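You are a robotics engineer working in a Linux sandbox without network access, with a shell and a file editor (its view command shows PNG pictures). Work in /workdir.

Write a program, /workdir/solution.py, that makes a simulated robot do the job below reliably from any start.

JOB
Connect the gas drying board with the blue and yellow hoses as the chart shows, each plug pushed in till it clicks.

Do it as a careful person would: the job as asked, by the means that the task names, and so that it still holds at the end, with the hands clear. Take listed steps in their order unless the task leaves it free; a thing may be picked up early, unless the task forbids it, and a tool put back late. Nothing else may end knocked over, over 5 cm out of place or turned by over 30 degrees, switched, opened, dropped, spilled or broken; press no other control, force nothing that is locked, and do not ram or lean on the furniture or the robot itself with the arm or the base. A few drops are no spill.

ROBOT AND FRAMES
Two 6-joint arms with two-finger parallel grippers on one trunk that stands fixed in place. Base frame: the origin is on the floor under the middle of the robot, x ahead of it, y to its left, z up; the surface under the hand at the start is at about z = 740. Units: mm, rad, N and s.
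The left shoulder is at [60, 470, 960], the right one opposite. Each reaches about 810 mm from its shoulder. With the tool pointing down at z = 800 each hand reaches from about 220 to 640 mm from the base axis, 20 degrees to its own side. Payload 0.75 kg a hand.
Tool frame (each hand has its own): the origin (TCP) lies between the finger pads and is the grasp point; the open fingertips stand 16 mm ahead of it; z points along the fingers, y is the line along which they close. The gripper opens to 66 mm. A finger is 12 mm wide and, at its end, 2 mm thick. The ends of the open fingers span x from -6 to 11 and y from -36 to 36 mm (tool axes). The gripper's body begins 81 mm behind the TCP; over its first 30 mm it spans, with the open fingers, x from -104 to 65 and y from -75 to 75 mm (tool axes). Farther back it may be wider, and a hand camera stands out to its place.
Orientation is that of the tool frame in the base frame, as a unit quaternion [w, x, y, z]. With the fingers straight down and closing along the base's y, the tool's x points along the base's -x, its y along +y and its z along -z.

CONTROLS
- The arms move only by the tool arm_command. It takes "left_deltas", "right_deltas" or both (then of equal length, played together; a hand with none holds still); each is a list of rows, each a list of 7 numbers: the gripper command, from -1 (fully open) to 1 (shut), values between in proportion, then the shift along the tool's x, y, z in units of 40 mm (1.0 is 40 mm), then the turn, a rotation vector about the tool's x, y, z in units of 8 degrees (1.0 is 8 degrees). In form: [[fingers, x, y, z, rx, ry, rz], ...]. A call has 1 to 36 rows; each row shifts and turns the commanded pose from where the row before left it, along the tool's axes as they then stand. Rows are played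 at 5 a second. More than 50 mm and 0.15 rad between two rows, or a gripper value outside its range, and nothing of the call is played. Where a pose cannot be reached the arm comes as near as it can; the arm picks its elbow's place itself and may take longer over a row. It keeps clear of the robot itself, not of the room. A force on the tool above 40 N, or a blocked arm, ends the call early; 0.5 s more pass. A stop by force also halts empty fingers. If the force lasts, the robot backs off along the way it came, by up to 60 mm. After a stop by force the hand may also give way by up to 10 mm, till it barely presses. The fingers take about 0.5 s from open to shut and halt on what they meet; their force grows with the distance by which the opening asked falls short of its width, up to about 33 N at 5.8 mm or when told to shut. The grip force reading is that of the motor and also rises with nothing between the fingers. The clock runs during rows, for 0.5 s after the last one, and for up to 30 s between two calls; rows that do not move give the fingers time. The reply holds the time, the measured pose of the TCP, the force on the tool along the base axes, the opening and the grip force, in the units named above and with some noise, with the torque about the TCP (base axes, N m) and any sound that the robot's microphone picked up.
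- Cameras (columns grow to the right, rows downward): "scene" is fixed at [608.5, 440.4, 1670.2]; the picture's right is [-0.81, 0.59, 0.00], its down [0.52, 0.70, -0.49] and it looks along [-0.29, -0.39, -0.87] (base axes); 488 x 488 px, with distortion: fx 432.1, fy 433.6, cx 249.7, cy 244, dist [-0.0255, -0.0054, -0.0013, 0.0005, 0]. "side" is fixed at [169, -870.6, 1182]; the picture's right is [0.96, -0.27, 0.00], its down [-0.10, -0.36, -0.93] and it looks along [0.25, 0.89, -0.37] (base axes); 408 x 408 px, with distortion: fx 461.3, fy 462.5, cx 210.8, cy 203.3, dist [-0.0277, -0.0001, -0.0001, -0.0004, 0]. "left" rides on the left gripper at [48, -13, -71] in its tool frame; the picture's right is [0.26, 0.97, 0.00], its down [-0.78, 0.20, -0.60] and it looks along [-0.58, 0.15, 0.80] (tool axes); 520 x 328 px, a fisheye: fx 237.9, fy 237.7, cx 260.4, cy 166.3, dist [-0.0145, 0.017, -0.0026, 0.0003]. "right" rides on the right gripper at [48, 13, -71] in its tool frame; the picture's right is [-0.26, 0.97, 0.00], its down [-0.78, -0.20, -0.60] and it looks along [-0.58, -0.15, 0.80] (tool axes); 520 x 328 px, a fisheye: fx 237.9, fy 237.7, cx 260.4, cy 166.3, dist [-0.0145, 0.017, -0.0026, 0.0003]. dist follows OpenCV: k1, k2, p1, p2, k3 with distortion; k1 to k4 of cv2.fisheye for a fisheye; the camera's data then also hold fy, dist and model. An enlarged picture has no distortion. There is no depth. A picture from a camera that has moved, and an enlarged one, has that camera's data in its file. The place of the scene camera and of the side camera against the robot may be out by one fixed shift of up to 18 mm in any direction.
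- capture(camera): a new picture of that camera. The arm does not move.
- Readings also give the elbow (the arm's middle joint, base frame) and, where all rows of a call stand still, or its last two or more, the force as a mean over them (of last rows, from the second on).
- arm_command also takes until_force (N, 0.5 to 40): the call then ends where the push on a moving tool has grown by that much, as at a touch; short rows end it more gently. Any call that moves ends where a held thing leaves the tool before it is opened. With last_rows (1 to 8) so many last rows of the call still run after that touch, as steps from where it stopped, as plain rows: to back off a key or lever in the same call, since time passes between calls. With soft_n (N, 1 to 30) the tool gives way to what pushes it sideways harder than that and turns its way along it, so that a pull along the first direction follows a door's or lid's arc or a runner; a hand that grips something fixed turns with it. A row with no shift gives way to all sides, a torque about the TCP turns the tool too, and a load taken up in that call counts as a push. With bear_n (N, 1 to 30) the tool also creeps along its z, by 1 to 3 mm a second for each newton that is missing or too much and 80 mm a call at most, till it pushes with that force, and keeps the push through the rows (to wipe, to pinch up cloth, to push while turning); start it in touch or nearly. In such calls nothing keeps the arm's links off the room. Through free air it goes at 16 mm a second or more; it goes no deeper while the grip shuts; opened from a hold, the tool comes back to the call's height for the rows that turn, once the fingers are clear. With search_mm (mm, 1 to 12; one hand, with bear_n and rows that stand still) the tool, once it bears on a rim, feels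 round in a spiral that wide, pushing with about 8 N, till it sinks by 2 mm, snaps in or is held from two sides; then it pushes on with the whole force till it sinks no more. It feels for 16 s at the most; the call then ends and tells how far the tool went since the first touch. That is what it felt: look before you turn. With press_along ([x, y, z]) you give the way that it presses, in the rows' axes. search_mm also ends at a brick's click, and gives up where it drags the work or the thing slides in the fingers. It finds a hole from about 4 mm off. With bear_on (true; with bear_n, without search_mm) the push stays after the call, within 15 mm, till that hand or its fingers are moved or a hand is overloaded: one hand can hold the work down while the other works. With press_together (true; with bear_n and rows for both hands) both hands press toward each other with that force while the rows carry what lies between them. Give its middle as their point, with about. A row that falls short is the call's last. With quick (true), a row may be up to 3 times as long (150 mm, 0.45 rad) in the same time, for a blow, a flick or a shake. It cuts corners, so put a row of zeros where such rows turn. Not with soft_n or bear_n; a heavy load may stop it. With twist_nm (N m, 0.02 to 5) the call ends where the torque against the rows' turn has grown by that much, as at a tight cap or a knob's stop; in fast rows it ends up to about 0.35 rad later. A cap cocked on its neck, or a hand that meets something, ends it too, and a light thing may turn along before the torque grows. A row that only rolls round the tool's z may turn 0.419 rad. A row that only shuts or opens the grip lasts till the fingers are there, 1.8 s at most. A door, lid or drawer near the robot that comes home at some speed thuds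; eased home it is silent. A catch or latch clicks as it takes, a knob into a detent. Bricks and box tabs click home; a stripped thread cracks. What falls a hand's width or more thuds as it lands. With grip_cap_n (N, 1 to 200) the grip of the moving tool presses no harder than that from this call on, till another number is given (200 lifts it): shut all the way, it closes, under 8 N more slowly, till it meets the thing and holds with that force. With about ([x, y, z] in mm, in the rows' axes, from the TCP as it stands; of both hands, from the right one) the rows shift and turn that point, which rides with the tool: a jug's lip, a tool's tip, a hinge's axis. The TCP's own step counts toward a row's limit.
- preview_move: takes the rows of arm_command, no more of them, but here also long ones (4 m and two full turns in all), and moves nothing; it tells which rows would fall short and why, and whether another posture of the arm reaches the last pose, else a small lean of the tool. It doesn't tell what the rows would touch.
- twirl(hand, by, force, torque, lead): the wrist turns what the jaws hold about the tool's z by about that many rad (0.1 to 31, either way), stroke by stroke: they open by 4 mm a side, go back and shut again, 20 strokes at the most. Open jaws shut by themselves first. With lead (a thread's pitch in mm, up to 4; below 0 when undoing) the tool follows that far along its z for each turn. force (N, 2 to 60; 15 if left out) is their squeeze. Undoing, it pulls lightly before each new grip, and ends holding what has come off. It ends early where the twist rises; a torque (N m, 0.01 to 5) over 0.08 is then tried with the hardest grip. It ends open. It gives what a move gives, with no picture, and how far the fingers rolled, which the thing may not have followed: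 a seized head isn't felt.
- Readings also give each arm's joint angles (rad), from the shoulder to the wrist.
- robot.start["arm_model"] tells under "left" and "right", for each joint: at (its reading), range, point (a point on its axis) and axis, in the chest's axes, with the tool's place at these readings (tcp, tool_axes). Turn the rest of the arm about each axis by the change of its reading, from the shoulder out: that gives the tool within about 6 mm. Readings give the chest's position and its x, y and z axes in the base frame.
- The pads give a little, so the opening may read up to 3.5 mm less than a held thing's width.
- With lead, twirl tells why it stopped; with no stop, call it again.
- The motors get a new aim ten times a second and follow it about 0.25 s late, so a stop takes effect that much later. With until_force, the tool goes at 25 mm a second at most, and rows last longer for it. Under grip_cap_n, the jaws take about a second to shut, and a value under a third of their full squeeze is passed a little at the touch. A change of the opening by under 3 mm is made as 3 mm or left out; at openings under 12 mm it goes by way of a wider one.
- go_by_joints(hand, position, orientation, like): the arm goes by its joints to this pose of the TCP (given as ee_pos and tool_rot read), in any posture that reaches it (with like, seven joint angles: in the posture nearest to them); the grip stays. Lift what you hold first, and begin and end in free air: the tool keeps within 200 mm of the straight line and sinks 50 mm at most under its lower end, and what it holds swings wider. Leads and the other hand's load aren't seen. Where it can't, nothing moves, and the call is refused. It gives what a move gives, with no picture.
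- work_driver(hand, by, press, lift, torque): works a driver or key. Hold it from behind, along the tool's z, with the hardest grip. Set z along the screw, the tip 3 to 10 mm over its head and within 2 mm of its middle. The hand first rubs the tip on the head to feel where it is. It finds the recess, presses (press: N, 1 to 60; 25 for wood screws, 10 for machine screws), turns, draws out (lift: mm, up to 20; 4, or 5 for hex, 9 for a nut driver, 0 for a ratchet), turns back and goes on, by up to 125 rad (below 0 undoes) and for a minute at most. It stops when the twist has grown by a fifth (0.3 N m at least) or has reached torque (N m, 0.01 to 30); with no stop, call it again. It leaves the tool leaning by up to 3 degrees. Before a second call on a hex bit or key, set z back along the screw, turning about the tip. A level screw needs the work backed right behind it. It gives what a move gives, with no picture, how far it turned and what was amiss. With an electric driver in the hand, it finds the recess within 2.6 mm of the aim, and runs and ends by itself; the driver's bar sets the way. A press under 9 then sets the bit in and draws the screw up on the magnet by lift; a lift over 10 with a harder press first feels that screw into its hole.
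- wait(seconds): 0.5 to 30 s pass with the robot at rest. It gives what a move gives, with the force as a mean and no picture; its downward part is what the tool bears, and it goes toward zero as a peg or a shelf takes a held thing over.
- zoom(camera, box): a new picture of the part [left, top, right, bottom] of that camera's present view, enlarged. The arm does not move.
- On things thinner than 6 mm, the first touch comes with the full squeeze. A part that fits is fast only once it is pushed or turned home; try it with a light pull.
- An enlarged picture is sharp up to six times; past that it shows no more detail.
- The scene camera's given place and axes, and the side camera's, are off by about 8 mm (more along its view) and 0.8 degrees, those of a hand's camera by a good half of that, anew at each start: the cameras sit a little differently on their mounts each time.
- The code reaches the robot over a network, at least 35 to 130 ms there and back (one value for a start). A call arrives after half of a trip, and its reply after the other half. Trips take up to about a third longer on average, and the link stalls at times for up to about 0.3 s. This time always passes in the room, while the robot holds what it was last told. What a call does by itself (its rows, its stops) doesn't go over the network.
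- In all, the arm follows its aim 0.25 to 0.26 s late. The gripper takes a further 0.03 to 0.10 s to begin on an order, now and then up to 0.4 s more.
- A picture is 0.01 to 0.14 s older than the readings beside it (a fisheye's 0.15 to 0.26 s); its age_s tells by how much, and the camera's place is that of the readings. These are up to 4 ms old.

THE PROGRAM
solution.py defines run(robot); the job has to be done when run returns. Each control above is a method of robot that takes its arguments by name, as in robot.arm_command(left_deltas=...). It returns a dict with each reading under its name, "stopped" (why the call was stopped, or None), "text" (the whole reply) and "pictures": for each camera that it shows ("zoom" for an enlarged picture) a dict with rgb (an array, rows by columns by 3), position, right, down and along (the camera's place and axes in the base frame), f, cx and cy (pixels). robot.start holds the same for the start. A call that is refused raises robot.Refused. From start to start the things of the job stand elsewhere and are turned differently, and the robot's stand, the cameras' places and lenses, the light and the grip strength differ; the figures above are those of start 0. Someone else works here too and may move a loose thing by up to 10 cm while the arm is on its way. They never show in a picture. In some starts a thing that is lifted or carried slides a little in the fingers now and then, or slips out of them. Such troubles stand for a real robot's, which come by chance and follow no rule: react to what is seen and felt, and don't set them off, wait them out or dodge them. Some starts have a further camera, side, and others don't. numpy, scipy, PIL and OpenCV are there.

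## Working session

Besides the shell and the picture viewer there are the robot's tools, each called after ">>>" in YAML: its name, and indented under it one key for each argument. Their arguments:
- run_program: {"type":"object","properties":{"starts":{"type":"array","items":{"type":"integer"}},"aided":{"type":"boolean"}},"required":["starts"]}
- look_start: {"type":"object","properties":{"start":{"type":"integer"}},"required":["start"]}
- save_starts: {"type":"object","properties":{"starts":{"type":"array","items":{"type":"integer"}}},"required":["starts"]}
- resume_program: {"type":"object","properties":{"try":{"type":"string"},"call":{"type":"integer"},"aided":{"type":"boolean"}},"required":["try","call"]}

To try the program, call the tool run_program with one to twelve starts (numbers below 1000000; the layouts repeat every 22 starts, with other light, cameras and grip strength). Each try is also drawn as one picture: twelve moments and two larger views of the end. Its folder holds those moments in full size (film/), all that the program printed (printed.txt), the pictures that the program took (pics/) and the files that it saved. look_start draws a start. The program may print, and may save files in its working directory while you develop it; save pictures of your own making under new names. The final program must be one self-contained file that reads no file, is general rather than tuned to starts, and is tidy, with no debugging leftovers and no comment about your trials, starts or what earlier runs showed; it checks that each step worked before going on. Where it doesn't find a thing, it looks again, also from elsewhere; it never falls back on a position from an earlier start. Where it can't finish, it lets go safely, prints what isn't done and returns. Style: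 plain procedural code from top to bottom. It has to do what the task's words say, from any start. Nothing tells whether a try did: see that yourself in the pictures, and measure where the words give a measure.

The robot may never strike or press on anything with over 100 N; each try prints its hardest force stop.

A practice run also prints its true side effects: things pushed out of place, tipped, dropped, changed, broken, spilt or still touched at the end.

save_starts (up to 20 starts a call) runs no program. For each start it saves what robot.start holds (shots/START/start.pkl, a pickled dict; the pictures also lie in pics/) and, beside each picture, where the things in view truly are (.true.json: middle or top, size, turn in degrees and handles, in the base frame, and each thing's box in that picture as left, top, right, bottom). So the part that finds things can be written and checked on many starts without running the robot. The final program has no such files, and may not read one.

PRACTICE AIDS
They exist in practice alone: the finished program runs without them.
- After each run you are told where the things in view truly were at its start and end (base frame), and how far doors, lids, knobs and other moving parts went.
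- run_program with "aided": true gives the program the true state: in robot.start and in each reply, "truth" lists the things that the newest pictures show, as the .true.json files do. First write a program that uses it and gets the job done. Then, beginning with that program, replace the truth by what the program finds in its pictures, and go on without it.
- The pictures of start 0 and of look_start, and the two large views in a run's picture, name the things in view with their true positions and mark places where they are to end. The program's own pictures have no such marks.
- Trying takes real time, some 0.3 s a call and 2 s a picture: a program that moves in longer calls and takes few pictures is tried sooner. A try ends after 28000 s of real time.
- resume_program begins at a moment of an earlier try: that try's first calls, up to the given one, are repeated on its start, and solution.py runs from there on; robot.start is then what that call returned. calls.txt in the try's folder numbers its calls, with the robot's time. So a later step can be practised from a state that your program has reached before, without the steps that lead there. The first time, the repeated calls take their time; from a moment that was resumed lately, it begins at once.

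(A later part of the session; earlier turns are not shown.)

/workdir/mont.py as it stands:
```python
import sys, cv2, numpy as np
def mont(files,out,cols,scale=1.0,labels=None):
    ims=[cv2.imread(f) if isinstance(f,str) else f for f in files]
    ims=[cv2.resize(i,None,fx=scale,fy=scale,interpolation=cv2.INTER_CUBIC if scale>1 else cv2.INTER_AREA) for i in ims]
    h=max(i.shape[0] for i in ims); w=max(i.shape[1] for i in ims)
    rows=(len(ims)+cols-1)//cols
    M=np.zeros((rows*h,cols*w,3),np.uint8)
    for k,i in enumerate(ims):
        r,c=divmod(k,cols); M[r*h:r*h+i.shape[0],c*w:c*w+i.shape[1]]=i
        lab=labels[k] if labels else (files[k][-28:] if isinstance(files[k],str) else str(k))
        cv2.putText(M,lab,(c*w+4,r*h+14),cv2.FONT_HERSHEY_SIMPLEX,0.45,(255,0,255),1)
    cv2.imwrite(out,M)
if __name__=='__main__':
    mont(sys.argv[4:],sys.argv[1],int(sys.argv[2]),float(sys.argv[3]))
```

View /workdir/v/a.png

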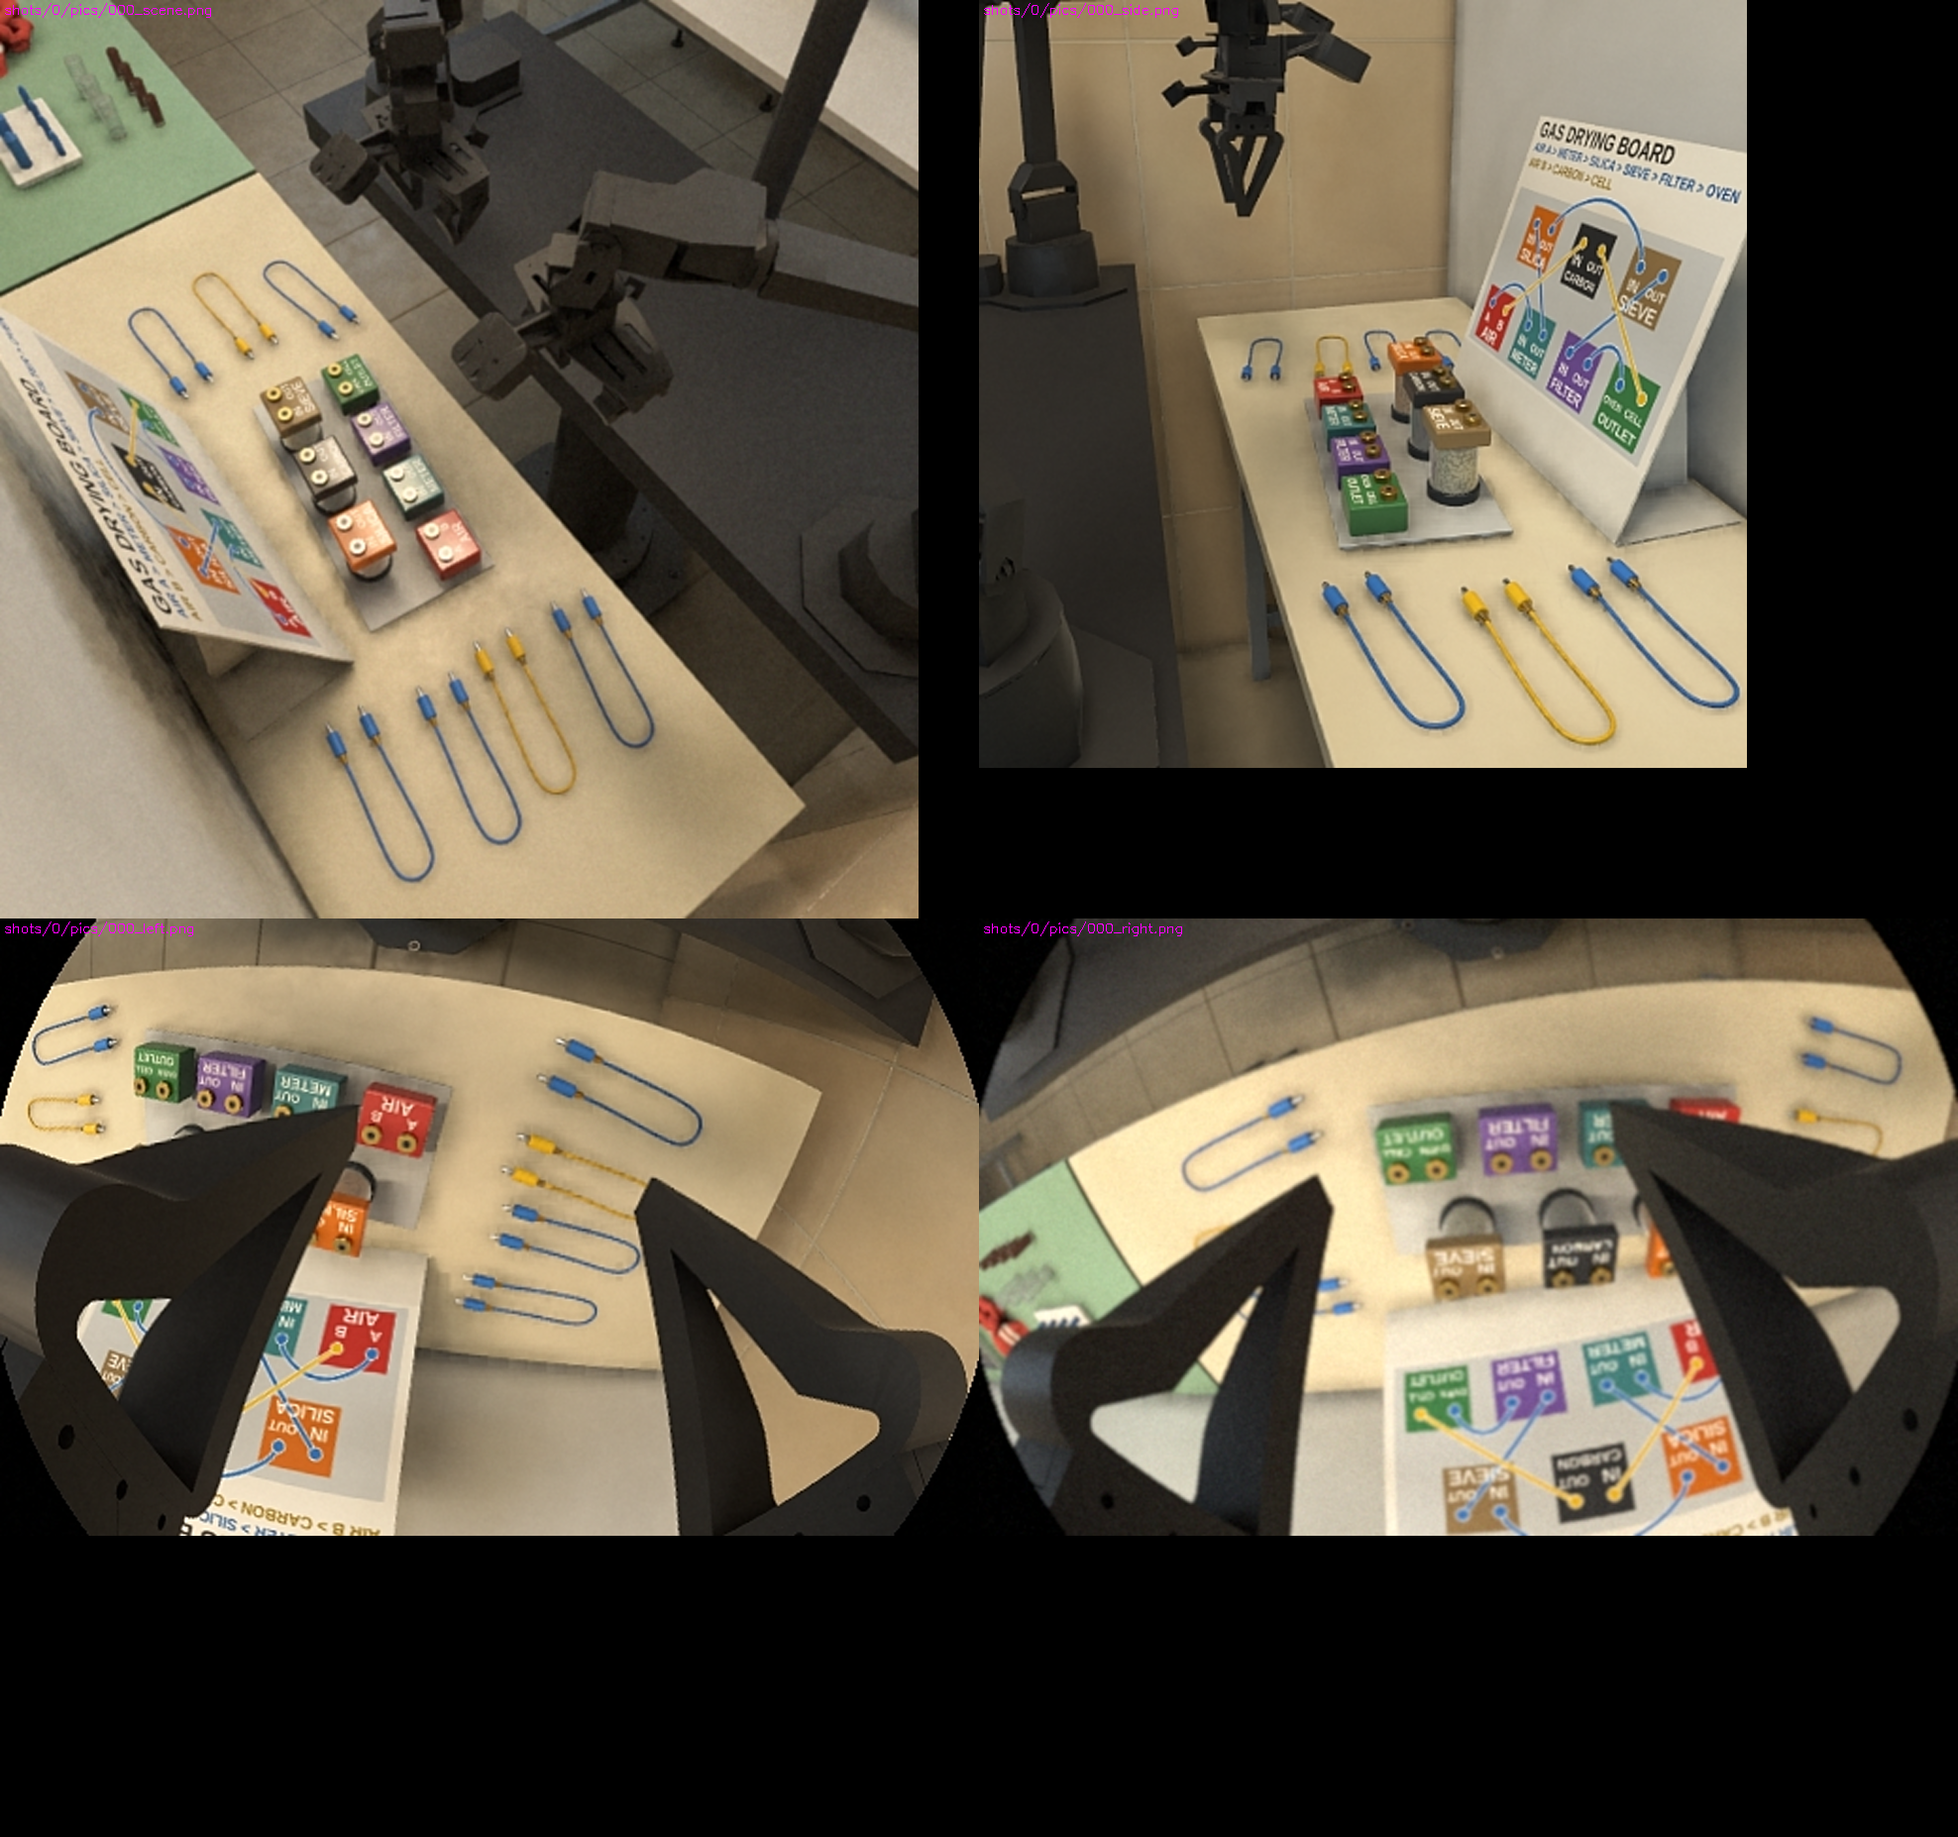

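View /workdir/v/b.png

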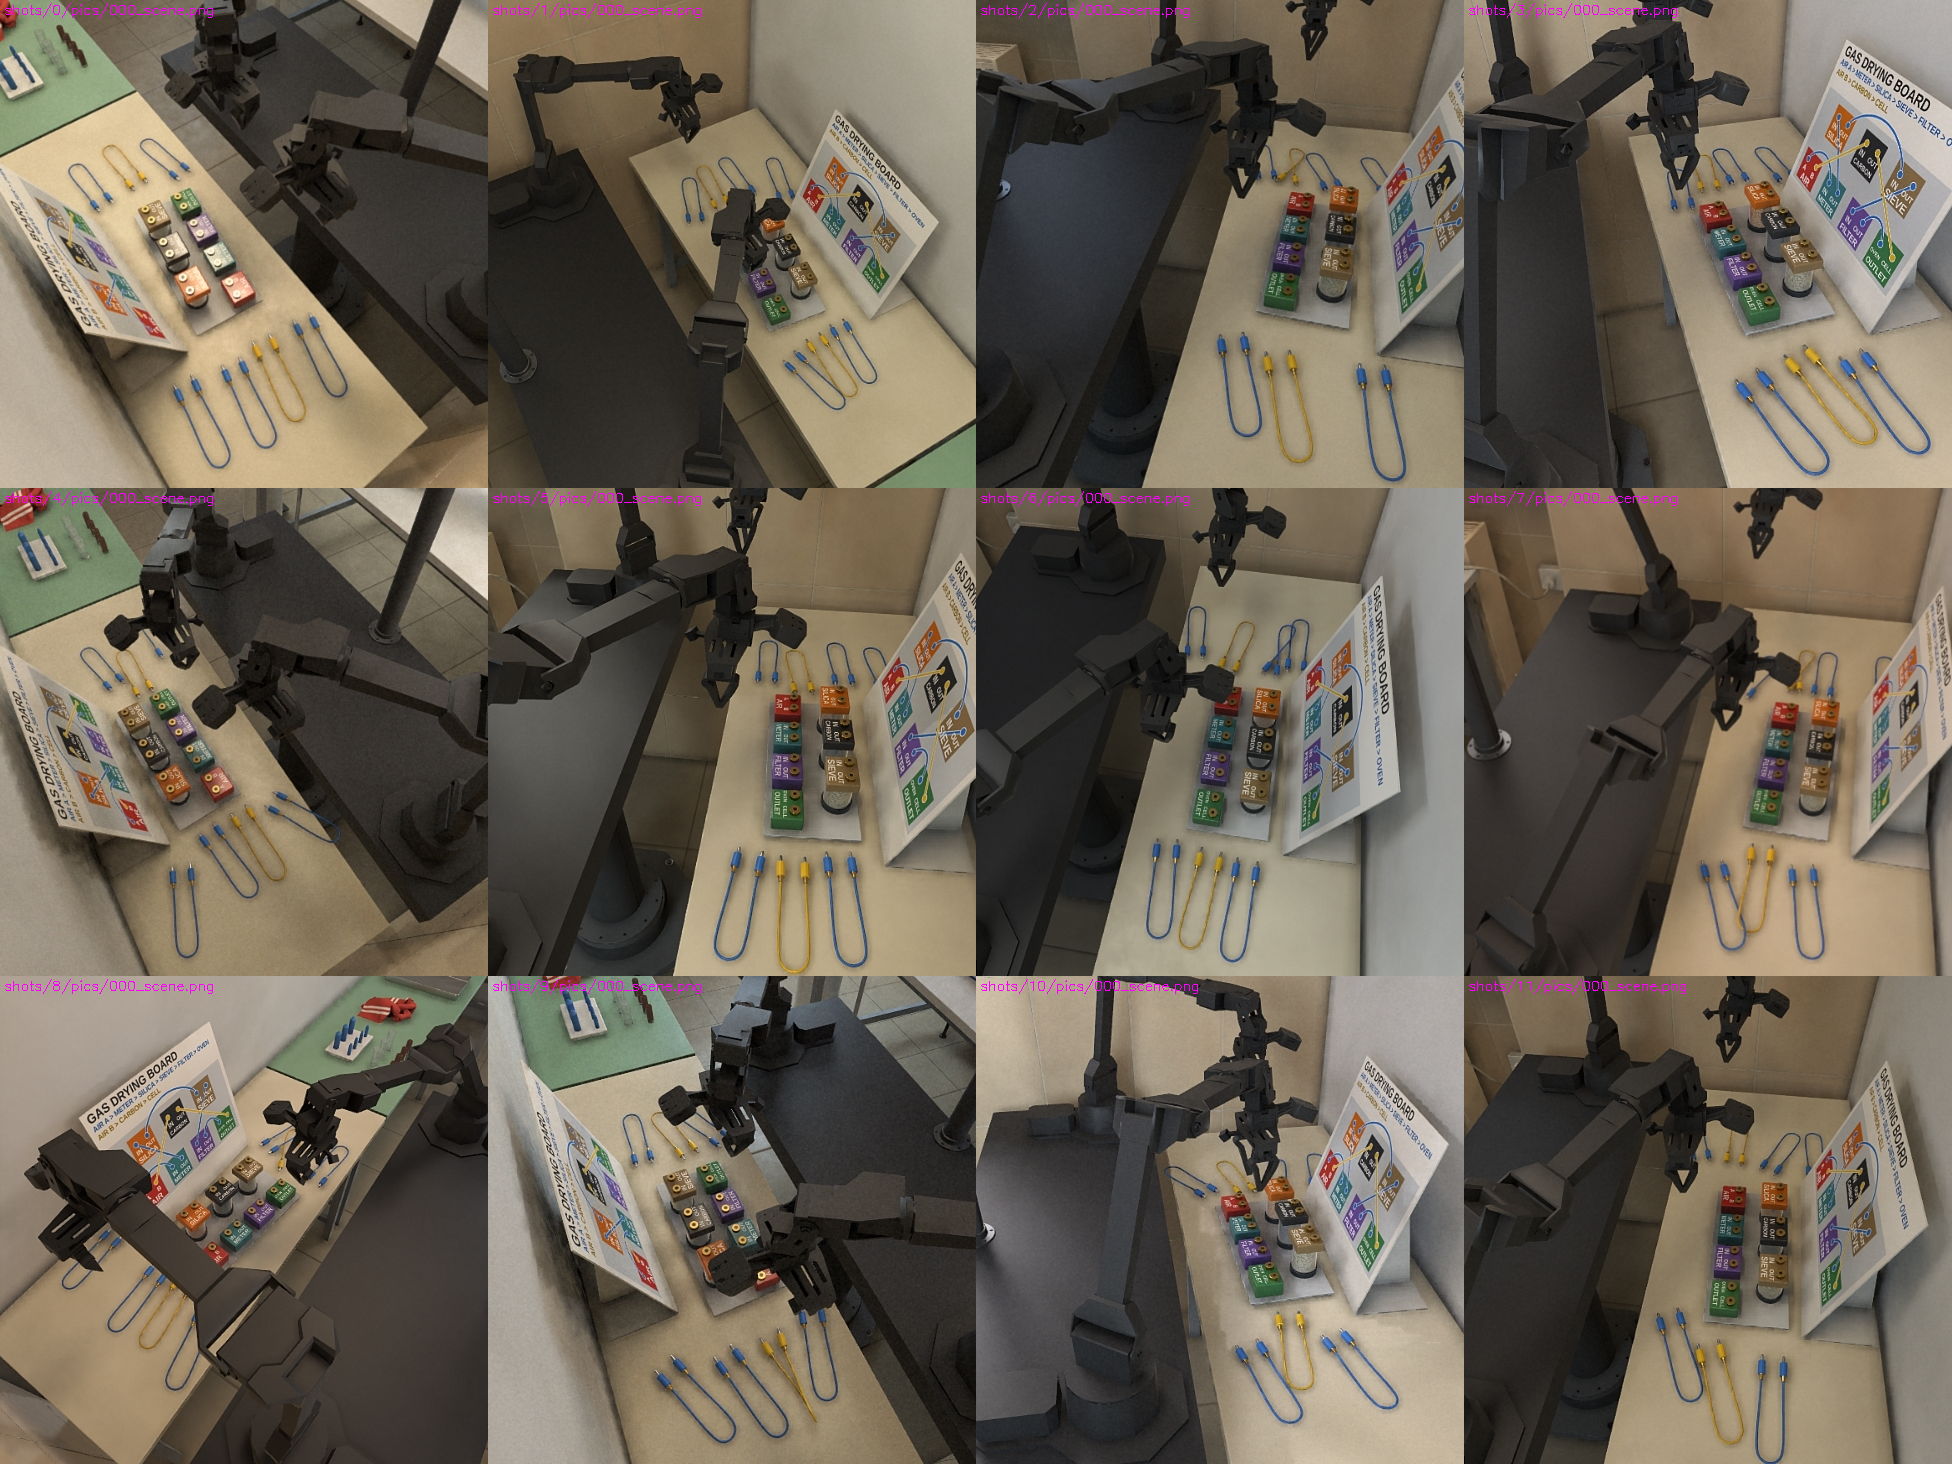

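```bash
cd /workdir; python3 mont.py v/b.png 5 0.8 shots/{12,13,14,15,16,17,18,19,20,21,22,23,24,25,26}/pics/000_scene.png
python3 - <<'E'
import pickle,json,glob,numpy as np
for s in range(40):
    d=pickle.load(open(f'shots/{s}/start.pkl','rb'))
    P=d['pictures']
    names=set()
    for f in glob.glob(f'shots/{s}/pics/*.true.json'):
        for t in json.load(open(f))['things']: names.add(t['name'])
    am=d['arm_model']
    print(s,[(c,P[c]['rgb'].shape[:2],round(P[c]['f'])) for c in P],d['left_ee_pos'],d['right_ee_pos'],am['left']['point'][1],d['chest position'],P['left']['model'] if 'model' in P['left'] else None)
print(names)
E
```

```text
0 [('scene', (488, 488), 432), ('right', (328, 520), 238), ('left', (328, 520), 238), ('side', (408, 408), 461)] [303.0, 182.0, 1092.0] [276.7, -81.9, 1059.9] [60.0, 470.0, 0.0] [-0.1, 0.1, 960.1] fisheye
1 [('scene', (488, 488), 647), ('right', (328, 520), 238), ('left', (328, 520), 238), ('side', (408, 408), 541)] [391.2, 291.2, 1077.6] [334.5, -112.0, 1045.4] [60.0, 470.0, 0.0] [0.1, -0.0, 960.2] fisheye
2 [('scene', (488, 488), 478), ('right', (328, 520), 238), ('left', (328, 520), 238), ('side', (408, 408), 520)] [422.2, 341.0, 1061.6] [345.9, -65.2, 975.9] [60.0, 470.0, 0.0] [-0.1, 0.2, 960.1] fisheye
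3 [('scene', (488, 488), 514), ('right', (328, 520), 238), ('left', (328, 520), 238), ('side', (408, 408), 541)] [359.5, 212.1, 1053.9] [341.4, -86.5, 1010.4] [60.0, 470.0, 0.0] [0.1, 0.0, 960.1] fisheye
4 [('scene', (488, 488), 423), ('right', (328, 520), 238), ('left', (328, 520), 238), ('side', (408, 408), 541)] [296.8, 191.9, 1095.0] [347.9, -57.8, 1035.8] [60.0, 470.0, 0.0] [0.2, 0.2, 959.9] fisheye
5 [('scene', (488, 488), 498), ('right', (328, 520), 238), ('left', (328, 520), 238), ('side', (408, 408), 541)] [342.0, 305.4, 1058.0] [348.0, -50.0, 976.0] [60.0, 470.0, 0.0] [-0.0, -0.0, 960.0] fisheye
6 [('scene', (488, 488), 462), ('right', (328, 520), 238), ('left', (328, 520), 238), ('side', (408, 408), 430)] [391.2, 315.0, 1004.1] [346.8, -56.5, 976.0] [60.0, 470.0, 0.0] [0.1, 0.1, 960.0] fisheye
7 [('scene', (488, 488), 647), ('right', (328, 520), 238), ('left', (328, 520), 238), ('side', (408, 408), 464)] [291.5, 425.4, 1104.0] [285.7, 38.3, 975.2] [60.0, 470.0, 0.0] [0.0, 0.1, 960.0] fisheye
8 [('scene', (488, 488), 403), ('right', (328, 520), 238), ('left', (328, 520), 238), ('side', (408, 408), 455)] [422.2, 430.1, 1095.5] [287.4, 18.7, 975.9] [60.0, 470.0, 0.0] [0.0, 0.1, 960.0] fisheye
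9 [('scene', (488, 488), 450), ('right', (328, 520), 238), ('left', (328, 520), 238), ('side', (408, 408), 541)] [378.7, 260.2, 1019.1] [347.9, -54.1, 1003.8] [60.0, 470.0, 0.0] [-0.2, -0.0, 960.1] fisheye
10 [('scene', (488, 488), 647), ('right', (328, 520), 238), ('left', (328, 520), 238), ('side', (408, 408), 389)] [385.0, 223.2, 1010.6] [339.7, -90.9, 977.1] [60.0, 470.0, 0.0] [0.0, -0.0, 960.0] fisheye
11 [('scene', (488, 488), 469), ('right', (328, 520), 238), ('left', (328, 520), 238), ('side', (408, 408), 423)] [390.7, 362.4, 1029.3] [351.2, -26.9, 1007.7] [60.0, 470.0, 0.0] [0.1, 0.1, 960.1] fisheye
12 [('scene', (488, 488), 560), ('right', (328, 520), 238), ('left', (328, 520), 238), ('side', (408, 408), 541)] [407.5, 304.3, 998.4] [346.6, -62.2, 976.2] [60.0, 470.0, 0.0] [-0.1, 0.1, 960.0] fisheye
13 [('scene', (488, 488), 484), ('right', (328, 520), 238), ('left', (328, 520), 238), ('side', (408, 408), 541)] [319.2, 365.4, 1033.6] [285.9, 33.4, 975.8] [60.0, 470.0, 0.0] [0.1, -0.1, 960.1] fisheye
14 [('scene', (488, 488), 442), ('right', (328, 520), 238), ('left', (328, 520), 238), ('side', (408, 408), 435)] [259.2, 128.2, 1091.7] [340.0, -90.8, 976.4] [60.0, 470.0, 0.0] [0.0, -0.1, 959.9] fisheye
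15 [('scene', (488, 488), 497), ('right', (328, 520), 238), ('left', (328, 520), 238), ('side', (408, 408), 541)] [345.8, 234.3, 1042.6] [281.3, -66.3, 1066.7] [60.0, 470.0, 0.0] [-0.1, 0.1, 960.1] fisheye
16 [('scene', (488, 488), 646), ('right', (328, 520), 238), ('left', (328, 520), 238), ('side', (408, 408), 413)] [363.6, 277.9, 1074.8] [344.4, -73.8, 1005.9] [60.0, 470.0, 0.0] [-0.1, 0.0, 960.0] fisheye
17 [('scene', (488, 488), 470), ('right', (328, 520), 238), ('left', (328, 520), 238), ('side', (408, 408), 541)] [327.1, 331.6, 1063.5] [348.2, -50.4, 975.7] [60.0, 470.0, 0.0] [0.1, -0.0, 960.0] fisheye
18 [('scene', (488, 488), 482), ('right', (328, 520), 238), ('left', (328, 520), 238), ('side', (408, 408), 541)] [300.5, 185.9, 1089.0] [279.6, -69.7, 1057.2] [60.0, 470.0, 0.0] [0.2, 0.0, 960.0] fisheye
19 [('scene', (488, 488), 627), ('right', (328, 520), 238), ('left', (328, 520), 238), ('side', (408, 408), 541)] [423.0, 408.1, 1007.8] [287.4, -23.7, 1044.0] [60.0, 470.0, 0.0] [-0.2, 0.0, 960.1] fisheye
20 [('scene', (488, 488), 494), ('right', (328, 520), 238), ('left', (328, 520), 238), ('side', (408, 408), 541)] [337.0, 247.6, 1075.6] [351.8, -19.0, 975.2] [60.0, 470.0, 0.0] [0.0, -0.1, 959.9] fisheye
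21 [('scene', (488, 488), 621), ('right', (328, 520), 238), ('left', (328, 520), 238), ('side', (408, 408), 541)] [370.0, 419.0, 1042.1] [284.7, 42.1, 975.0] [60.0, 470.0, 0.0] [0.1, -0.1, 959.9] fisheye
22 [('scene', (488, 488), 477), ('right', (328, 520), 238), ('left', (328, 520), 238), ('side', (408, 408), 402)] [359.9, 266.2, 1087.7] [334.4, -110.7, 1020.1] [60.0, 470.0, 0.0] [0.1, 0.1, 959.9] fisheye
23 [('scene', (488, 488), 460), ('right', (328, 520), 238), ('left', (328, 520), 238), ('side', (408, 408), 541)] [335.3, 249.2, 1083.4] [342.4, -83.6, 1010.4] [60.0, 470.0, 0.0] [0.1, 0.0, 960.0] fisheye
24 [('scene', (488, 488), 426), ('right', (328, 520), 238), ('left', (328, 520), 238), ('side', (408, 408), 428)] [386.9, 384.7, 1076.3] [351.9, -14.9, 975.6] [60.0, 470.0, 0.0] [-0.1, -0.2, 960.1] fisheye
25 [('scene', (488, 488), 644), ('right', (328, 520), 238), ('left', (328, 520), 238), ('side', (408, 408), 428)] [335.1, 248.5, 1066.3] [283.6, -49.1, 1041.2] [60.0, 470.0, 0.0] [0.1, -0.0, 960.1] fisheye
26 [('scene', (488, 488), 485), ('right', (328, 520), 238), ('left', (328, 520), 238), ('side', (408, 408), 395)] [337.7, 246.3, 1093.5] [334.9, -108.1, 977.7] [60.0, 470.0, 0.0] [0.1, 0.2, 960.0] fisheye
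27 [('scene', (488, 488), 438), ('right', (328, 520), 238), ('left', (328, 520), 238), ('side', (408, 408), 422)] [316.8, 273.6, 1077.0] [350.9, -26.4, 975.8] [60.0, 470.0, 0.0] [0.1, 0.0, 959.9] fisheye
28 [('scene', (488, 488), 522), ('right', (328, 520), 238), ('left', (328, 520), 238), ('side', (408, 408), 541)] [344.6, 237.1, 1052.8] [351.2, -22.2, 975.7] [60.0, 470.0, 0.0] [0.1, -0.1, 960.0] fisheye
29 [('scene', (488, 488), 594), ('right', (328, 520), 238), ('left', (328, 520), 238), ('side', (408, 408), 541)] [361.4, 410.7, 1024.9] [395.6, -471.2, 1035.6] [60.0, 470.0, 0.0] [0.2, 0.0, 960.0] fisheye
30 [('scene', (488, 488), 591), ('right', (328, 520), 238), ('left', (328, 520), 238), ('side', (408, 408), 454)] [320.1, 270.2, 1080.4] [351.2, -32.1, 1015.6] [60.0, 470.0, 0.0] [0.0, -0.1, 960.0] fisheye
31 [('scene', (488, 488), 635), ('right', (328, 520), 238), ('left', (328, 520), 238), ('side', (408, 408), 541)] [363.6, 265.1, 1035.5] [347.5, -57.2, 1006.5] [60.0, 470.0, 0.0] [-0.0, -0.0, 960.2] fisheye
32 [('scene', (488, 488), 429), ('right', (328, 520), 238), ('left', (328, 520), 238), ('side', (408, 408), 455)] [311.0, 168.7, 1104.2] [334.8, -107.6, 1023.8] [60.0, 470.0, 0.0] [-0.1, -0.1, 960.2] fisheye
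33 [('scene', (488, 488), 623), ('right', (328, 520), 238), ('left', (328, 520), 238), ('side', (408, 408), 483)] [435.5, 409.4, 1066.3] [284.7, -43.4, 1059.1] [60.0, 470.0, 0.0] [0.0, -0.0, 959.9] fisheye
34 [('scene', (488, 488), 431), ('right', (328, 520), 238), ('left', (328, 520), 238), ('side', (408, 408), 512)] [309.1, 172.2, 1067.2] [344.3, -74.4, 976.3] [60.0, 470.0, 0.0] [0.0, 0.3, 959.9] fisheye
35 [('scene', (488, 488), 542), ('right', (328, 520), 238), ('left', (328, 520), 238), ('side', (408, 408), 541)] [291.7, 378.8, 1105.8] [352.3, -8.8, 975.4] [60.0, 470.0, 0.0] [-0.0, 0.0, 960.2] fisheye
36 [('scene', (488, 488), 493), ('right', (328, 520), 238), ('left', (328, 520), 238), ('side', (408, 408), 541)] [355.8, 218.7, 1069.9] [343.8, -77.7, 1038.5] [60.0, 470.0, 0.0] [-0.0, -0.1, 960.1] fisheye
37 [('scene', (488, 488), 505), ('right', (328, 520), 238), ('left', (328, 520), 238), ('side', (408, 408), 504)] [304.9, 179.3, 1081.0] [277.6, -78.4, 1067.4] [60.0, 470.0, 0.0] [0.2, 0.1, 959.9] fisheye
38 [('scene', (488, 488), 647), ('right', (328, 520), 238), ('left', (328, 520), 238), ('side', (408, 408), 541)] [347.9, 292.5, 1045.4] [343.4, -77.4, 1018.2] [60.0, 470.0, 0.0] [-0.1, 0.0, 960.1] fisheye
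39 [('scene', (488, 488), 646), ('right', (328, 520), 238), ('left', (328, 520), 238), ('side', (408, 408), 413)] [364.9, 294.0, 1101.3] [288.5, -14.3, 1051.2] [60.0, 470.0, 0.0] [0.0, 0.2, 959.9] fisheye
{'blue hose plug', 'yellow gas hose', 'blue gas hose'}
```

View /workdir/v/b.png

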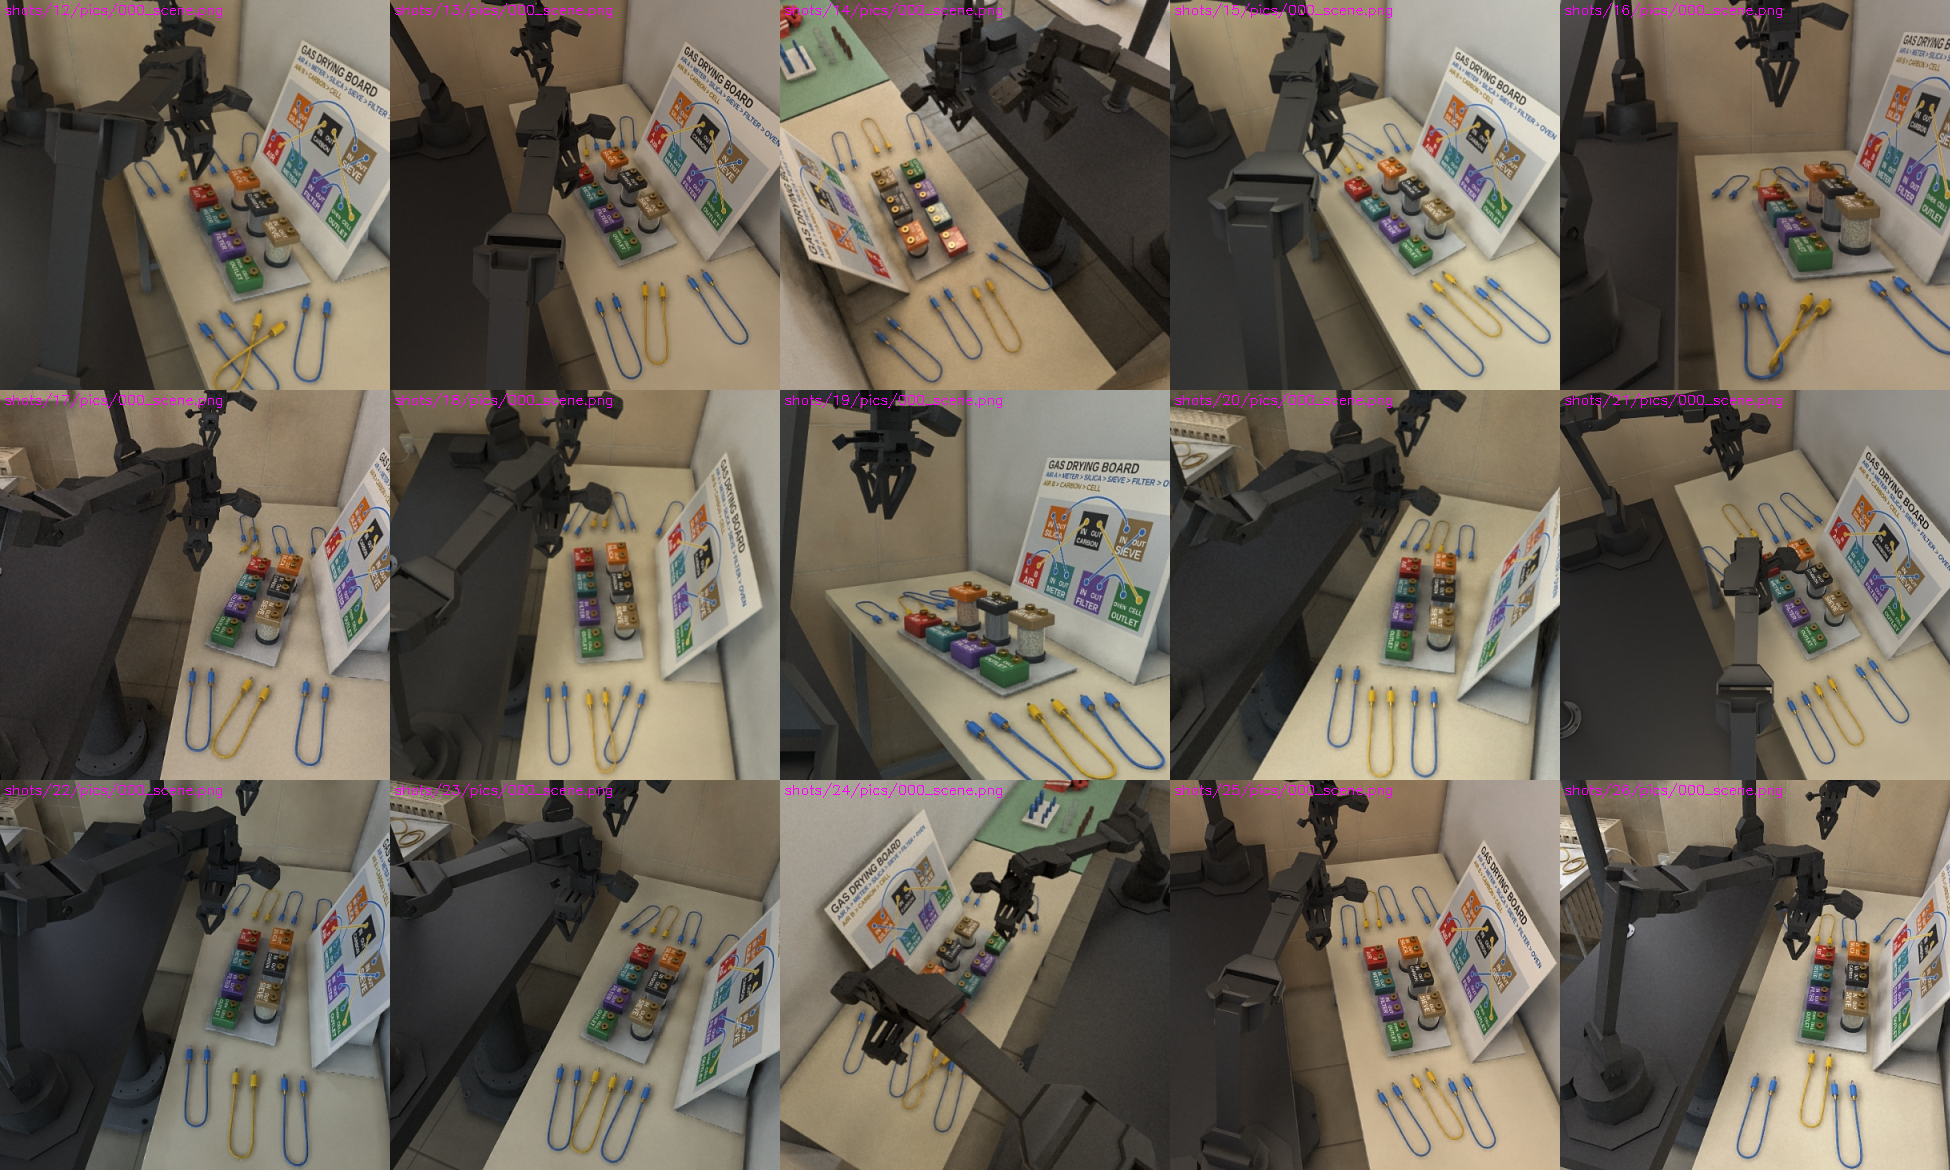

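```bash
cd /workdir; python3 - <<'E'
import pickle,json,glob,numpy as np
for s in range(24):
    T={}
    for f in glob.glob(f'shots/{s}/pics/*.true.json'):
        for t in json.load(open(f))['things']: T[(t['name'],tuple(t['centre']))]=t
    print(s,' '.join('(%d,%d,%d)'%tuple(k[1]) for k in T if 'plug' in k[0]),'Y',[k[1] for k in T if 'yellow' in k[0]])
E
cat > solution.py <<'E'
import numpy as np, pickle
def run(robot):
    r=robot.zoom(camera='side',box=[160,160,300,300]); print(r['text'])
    print({k:(v if k!='rgb' else v.shape) for k,v in r['pictures']['zoom'].items()})
    r=robot.zoom(camera='side',box=[170,290,250,370])
    r=robot.zoom(camera='side',box=[250,50,408,260])
    r=robot.zoom(camera='scene',box=[130,180,280,340])
    r=robot.zoom(camera='left',box=[270,50,330,110])
    print({k:(v if k!='rgb' else v.shape) for k,v in r['pictures']['zoom'].items()})
    r=robot.zoom(camera='left',box=[180,80,240,140])
    r=robot.arm_command(left_deltas=[[-1,0,0,0,0,0,0]]); print(r['text']); print(r.keys(), r['pictures'].keys())
    r=robot.arm_command(left_deltas=[[-1,0,0,1,0,0,0]]*2); print(r['text'])
    r=robot.arm_command(left_deltas=[[-1,0,0,0,0,0,0]]*3); print(r['text'])
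    r=robot.arm_command(left_deltas=[[-1,0,0,-1,0,0,0]]*2); print(r['text'])
    r=robot.arm_command(left_deltas=[[-1,0,0,0,0,0,0]]*3); print(r['text'])
    r=robot.preview_move(left_deltas=[[-1,-20,0,0,0,0,0]]); print(r)
    r=robot.capture(camera='left'); print(r['text'], r.keys())
    print([a for a in dir(robot) if not a.startswith('_')])
E
```

```text
0 (314,275,747) (353,266,747) (312,-270,747) (351,-264,747) (498,261,747) (538,255,747) (528,-305,747) (568,-303,747) (600,234,747) (640,229,747) Y [(455.0, 349.0, 743.0)]
1 (374,263,747) (411,248,747) (382,-285,747) (421,-275,747) (554,267,747) (594,266,747) (536,-258,747) (576,-262,747) (650,203,747) (689,192,747) Y [(495.0, 366.0, 743.0)]
2 (329,309,747) (368,317,747) (335,-230,747) (373,-218,747) (495,290,747) (530,305,747) (569,-249,747) (609,-244,747) (633,294,747) (671,306,747) Y [(416.0, 396.0, 747.0)]
3 (377,205,747) (417,201,747) (381,-312,747) (420,-301,747) (530,273,747) (570,274,747) (554,-315,747) (594,-310,747) (646,250,747) (686,253,747) Y [(485.0, 355.0, 743.0)]
4 (263,222,747) (298,242,747) (290,-327,747) (330,-326,747) (432,217,747) (472,222,747) (463,-302,747) (502,-295,747) (531,271,747) (568,256,747) Y [(366.0, 316.0, 743.0)]
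5 (377,285,747) (417,287,747) (387,-218,747) (427,-221,747) (558,295,747) (598,299,747) (538,-209,747) (578,-205,747) (657,283,747) (697,289,747) Y [(467.0, 347.0, 743.0)]
6 (298,297,747) (337,302,747) (335,-218,747) (375,-214,747) (504,278,747) (531,271,748) (497,-231,747) (537,-233,747) (557,296,747) (597,295,747) Y [(429.0, 361.0, 743.0)]
7 (254,365,747) (293,354,747) (276,-165,747) (312,-157,747) (444,392,747) (484,390,747) (439,-147,747) (478,-140,747) (590,397,747) (630,395,747) Y [(410.0, 489.0, 745.0)]
8 (322,352,747) (361,361,747) (311,-156,747) (351,-158,747) (489,333,747) (529,335,747) (493,-184,747) (532,-196,747) (656,322,747) (696,323,747) Y [(423.0, 418.0, 743.0)]
9 (261,249,747) (299,238,747) (260,-284,747) (297,-268,747) (450,258,747) (489,268,747) (463,-286,747) (503,-289,747) (562,233,747) (599,248,747) Y [(371.0, 359.0, 755.0)]
10 (278,237,747) (313,257,747) (277,-312,747) (316,-303,747) (457,232,747) (496,225,747) (436,-312,747) (474,-302,747) (563,247,747) (603,238,747) Y [(372.0, 333.0, 743.0)]
11 (311,309,747) (350,320,747) (318,-184,747) (354,-167,747) (498,301,747) (534,286,747) (518,-248,747) (559,-248,747) (613,289,747) (653,290,747) Y [(424.0, 407.0, 743.0)]
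12 (315,188,747) (355,191,747) (303,-260,747) (347,-249,747) (502,229,747) (539,228,747) (507,-265,747) (539,-289,747) (603,265,747) (638,247,747) Y [(484.0, 303.0, 743.0)]
13 (304,409,747) (344,404,747) (309,-140,747) (349,-142,747) (491,386,747) (531,379,747) (536,-154,747) (576,-151,747) (574,373,747) (612,359,747) Y [(455.0, 465.0, 743.0)]
14 (361,183,747) (399,198,747) (352,-249,747) (391,-257,747) (549,218,747) (589,219,747) (591,-301,747) (631,-307,747) (696,211,747) (734,224,747) Y [(477.0, 352.0, 743.0)]
15 (375,214,747) (415,218,747) (382,-307,747) (420,-297,747) (547,255,747) (586,266,747) (554,-312,747) (593,-304,747) (642,249,747) (681,242,747) Y [(475.0, 315.0, 743.0)]
16 (259,207,747) (297,193,747) (267,-263,747) (290,-268,747) (448,233,747) (484,238,747) (468,-256,747) (508,-250,747) (545,274,747) (584,264,747) Y [(401.0, 339.0, 744.0)]
17 (438,399,747) (479,404,747) (348,-173,747) (388,-169,747) (549,339,747) (589,343,747) (587,-172,747) (627,-180,747) (659,349,747) (699,345,747) Y [(475.0, 413.0, 743.0)]
18 (263,255,747) (301,243,747) (268,-279,747) (307,-273,747) (440,273,747) (474,277,747) (457,-263,747) (493,-281,747) (556,256,747) (593,242,747) Y [(384.0, 369.0, 744.0)]
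19 (371,347,747) (411,349,747) (354,-164,747) (394,-161,747) (538,364,747) (567,379,747) (538,-181,747) (576,-192,747) (627,359,747) (662,377,747) Y [(484.0, 441.0, 743.0)]
20 (321,281,747) (361,280,747) (327,-218,747) (365,-207,747) (486,294,747) (526,298,747) (500,-213,747) (539,-202,747) (650,287,747) (689,281,747) Y [(410.0, 390.0, 743.0)]
21 (304,267,747) (342,279,747) (311,-142,747) (351,-141,747) (491,366,747) (531,366,747) (515,-129,747) (554,-124,747) (612,380,747) (651,389,747) Y [(408.0, 505.0, 743.0)]
22 (314,275,747) (353,266,747) (312,-270,747) (351,-264,747) (498,261,747) (538,254,747) (528,-305,747) (568,-303,747) (600,234,747) (640,229,747) Y [(455.0, 349.0, 743.0)]
23 (374,263,747) (410,248,747) (382,-284,747) (421,-275,747) (554,267,747) (594,266,747) (536,-258,747) (576,-261,747) (650,203,747) (689,192,747) Y [(495.0, 366.0, 743.0)]
```

>>> run_program:
  starts: [0]
  aided: true

```text
start 0: the program ran to its end; ended at 6 s after 13 calls; force stops 0; side effects: none; picture: runs/004_start0/film.png
truly, at the start (base frame, mm): blue gas hose middle [354.0, 364.0, 743.0]; blue hose plug middle [314.0, 275.0, 747.0], turned 163.0 degrees; blue hose plug middle [353.0, 266.0, 747.0], turned -8.0 degrees; blue gas hose middle [346.0, -362.0, 743.0]; blue hose plug middle [312.0, -270.0, 747.0], turned 12.0 degrees; blue hose plug middle [351.0, -264.0, 747.0], turned -175.0 degrees; blue gas hose middle [534.0, 353.0, 743.0]; blue hose plug middle [498.0, 261.0, 747.0], turned 165.0 degrees; blue hose plug middle [538.0, 255.0, 747.0], turned -5.0 degrees; blue gas hose middle [554.0, -400.0, 743.0]; blue hose plug middle [528.0, -305.0, 747.0], turned 6.0 degrees; blue hose plug middle [568.0, -303.0, 747.0], turned -180.0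 degrees; blue gas hose middle [631.0, 327.0, 743.0]; blue hose plug middle [600.0, 234.0, 747.0], turned 169.0 degrees; blue hose plug middle [640.0, 229.0, 747.0], turned -2.0 degrees; yellow gas hose middle [455.0, 349.0, 743.0]
truly, at the end (base frame, mm): blue gas hose middle [354.0, 364.0, 743.0]; blue hose plug middle [314.0, 275.0, 747.0], turned 163.0 degrees; blue hose plug middle [353.0, 266.0, 747.0], turned -8.0 degrees; blue gas hose middle [346.0, -362.0, 743.0]; blue hose plug middle [312.0, -270.0, 747.0], turned 12.0 degrees; blue hose plug middle [351.0, -264.0, 747.0], turned -175.0 degrees; blue gas hose middle [534.0, 353.0, 743.0]; blue hose plug middle [498.0, 261.0, 747.0], turned 165.0 degrees; blue hose plug middle [538.0, 255.0, 747.0], turned -5.0 degrees; blue gas hose middle [554.0, -400.0, 743.0]; blue hose plug middle [528.0, -305.0, 747.0], turned 6.0 degrees; blue hose plug middle [568.0, -303.0, 747.0], turned -180.0 degrees; blue gas hose middle [631.0, 327.0, 743.0]; blue hose plug middle [600.0, 234.0, 747.0], turned 169.0 degrees; blue hose plug middle [640.0, 229.0, 747.0], turned -2.0 degrees; yellow gas hose middle [455.0, 349.0, 743.0]
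, 747.0]], 'top_z': 747.0}, {'name': 'blue hose plug', 'centre': [314.0, 275.0, 747.0], 'size': [14.0, 14.0, 49.0], 'yaw': 163.0, 'tilt': 90, 'foot_top_z': [740.0, 754.0]}, {'name': 'blue hose plug', 'centre': [353.0, 266.0, 747.0], 'size': [14.0, 14.0, 49.0], 'yaw': -8.0, 'tilt': 90, 'foot_top_z': [740.0, 754.0]}, {'name': 'blue gas hose', 'centre': [346.0, -362.0, 743.0], 'corners': [[370.0, -419.0, 742.0], [355.0, -287.0, 747.0], [315.0, -293.0, 747.0], [340.0, -423.0, 742.0]], 'top_z': 747.0}, {'name': 'blue hose plug', 'centre': [312.0, -270.0, 747.0], 'size': [14.0, 14.0, 49.0], 'yaw': 12.0, 'tilt': 90, 'foot_top_z': [740.0, 754.0]}, {'name': 'blue hose plug', 'centre': [351.0, -264.0, 747.0], 'size': [14.0, 14.0, 49.0], 'yaw': -175.0, 'tilt': 90, 'foot_top_z': [740.0, 754.0]}, {'name': 'blue gas hose', 'centre': [534.0, 353.0, 743.0], 'corners': [[559.0, 408.0, 742.0], [530.0, 414.0, 742.0], [502.0, 284.0, 747.0], [541.0, 277.0, 747.0]], 'top_z': 747.0}, {'name': 'blue hose plug', 'centre': [498.0, 261.0, 747.0], 'size': [14.0, 14.0, 49.0], 'yaw': 165.0, 'tilt': 90, 'foot_top_z': [740.0, 754.0]}, {'name': 'blue hose plug', 'centre': [538.0, 255.0, 747.0], 'size': [14.0, 14.0, 49.0], 'yaw': -5.0, 'tilt': 90, 'foot_top_z': [740.0, 754.0]}, {'name': 'blue gas hose', 'centre': [554.0, -400.0, 743.0], 'corners': [[572.0, -458.0, 742.0], [570.0, -325.0, 747.0], [530.0, -327.0, 747.0], [542.0, -460.0, 742.0]], 'top_z': 747.0}, {'name': 'blue hose plug', 'centre': [528.0, -305.0, 747.0], 'size': [14.0, 14.0, 49.0], 'yaw': 6.0, 'tilt': 90, 'foot_top_z': [740.0, 754.0]}, {'name': 'blue hose plug', 'centre': [568.0, -303.0, 747.0], 'size': [14.0, 14.0, 49.0], 'yaw': -180.0, 'tilt': 90, 'foot_top_z': [740.0, 754.0]}, {'name': 'blue gas hose', 'centre': [631.0, 327.0, 743.0],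 'corners': [[653.0, 384.0, 742.0], [623.0, 387.0, 742.0], [603.0, 256.0, 747.0], [643.0, 251.0, 747.0]], 'top_z': 747.0}, {'name': 'blue hose plug', 'centre': [600.0, 234.0, 747.0], 'size': [14.0, 14.0, 49.0], 'yaw': 169.0, 'tilt': 90, 'foot_top_z': [740.0, 754.0]}, {'name': 'blue hose plug', 'centre': [640.0, 229.0, 747.0], 'size': [14.0, 14.0, 49.0], 'yaw': -2.0, 'tilt': 90, 'foot_top_z': [740.0, 754.0]}, {'name': 'yellow gas hose', 'centre': [455.0, 349.0, 743.0], 'corners': [[482.0, 404.0, 742.0], [452.0, 410.0, 742.0], [420.0, 281.0, 747.0], [459.0, 273.0, 747.0]], 'top_z': 747.0}], 'pictures': {}}
taken dict_keys(['stopped', 'text', 'taken', 'truth', 'pictures'])
['Refused', 'start']
```

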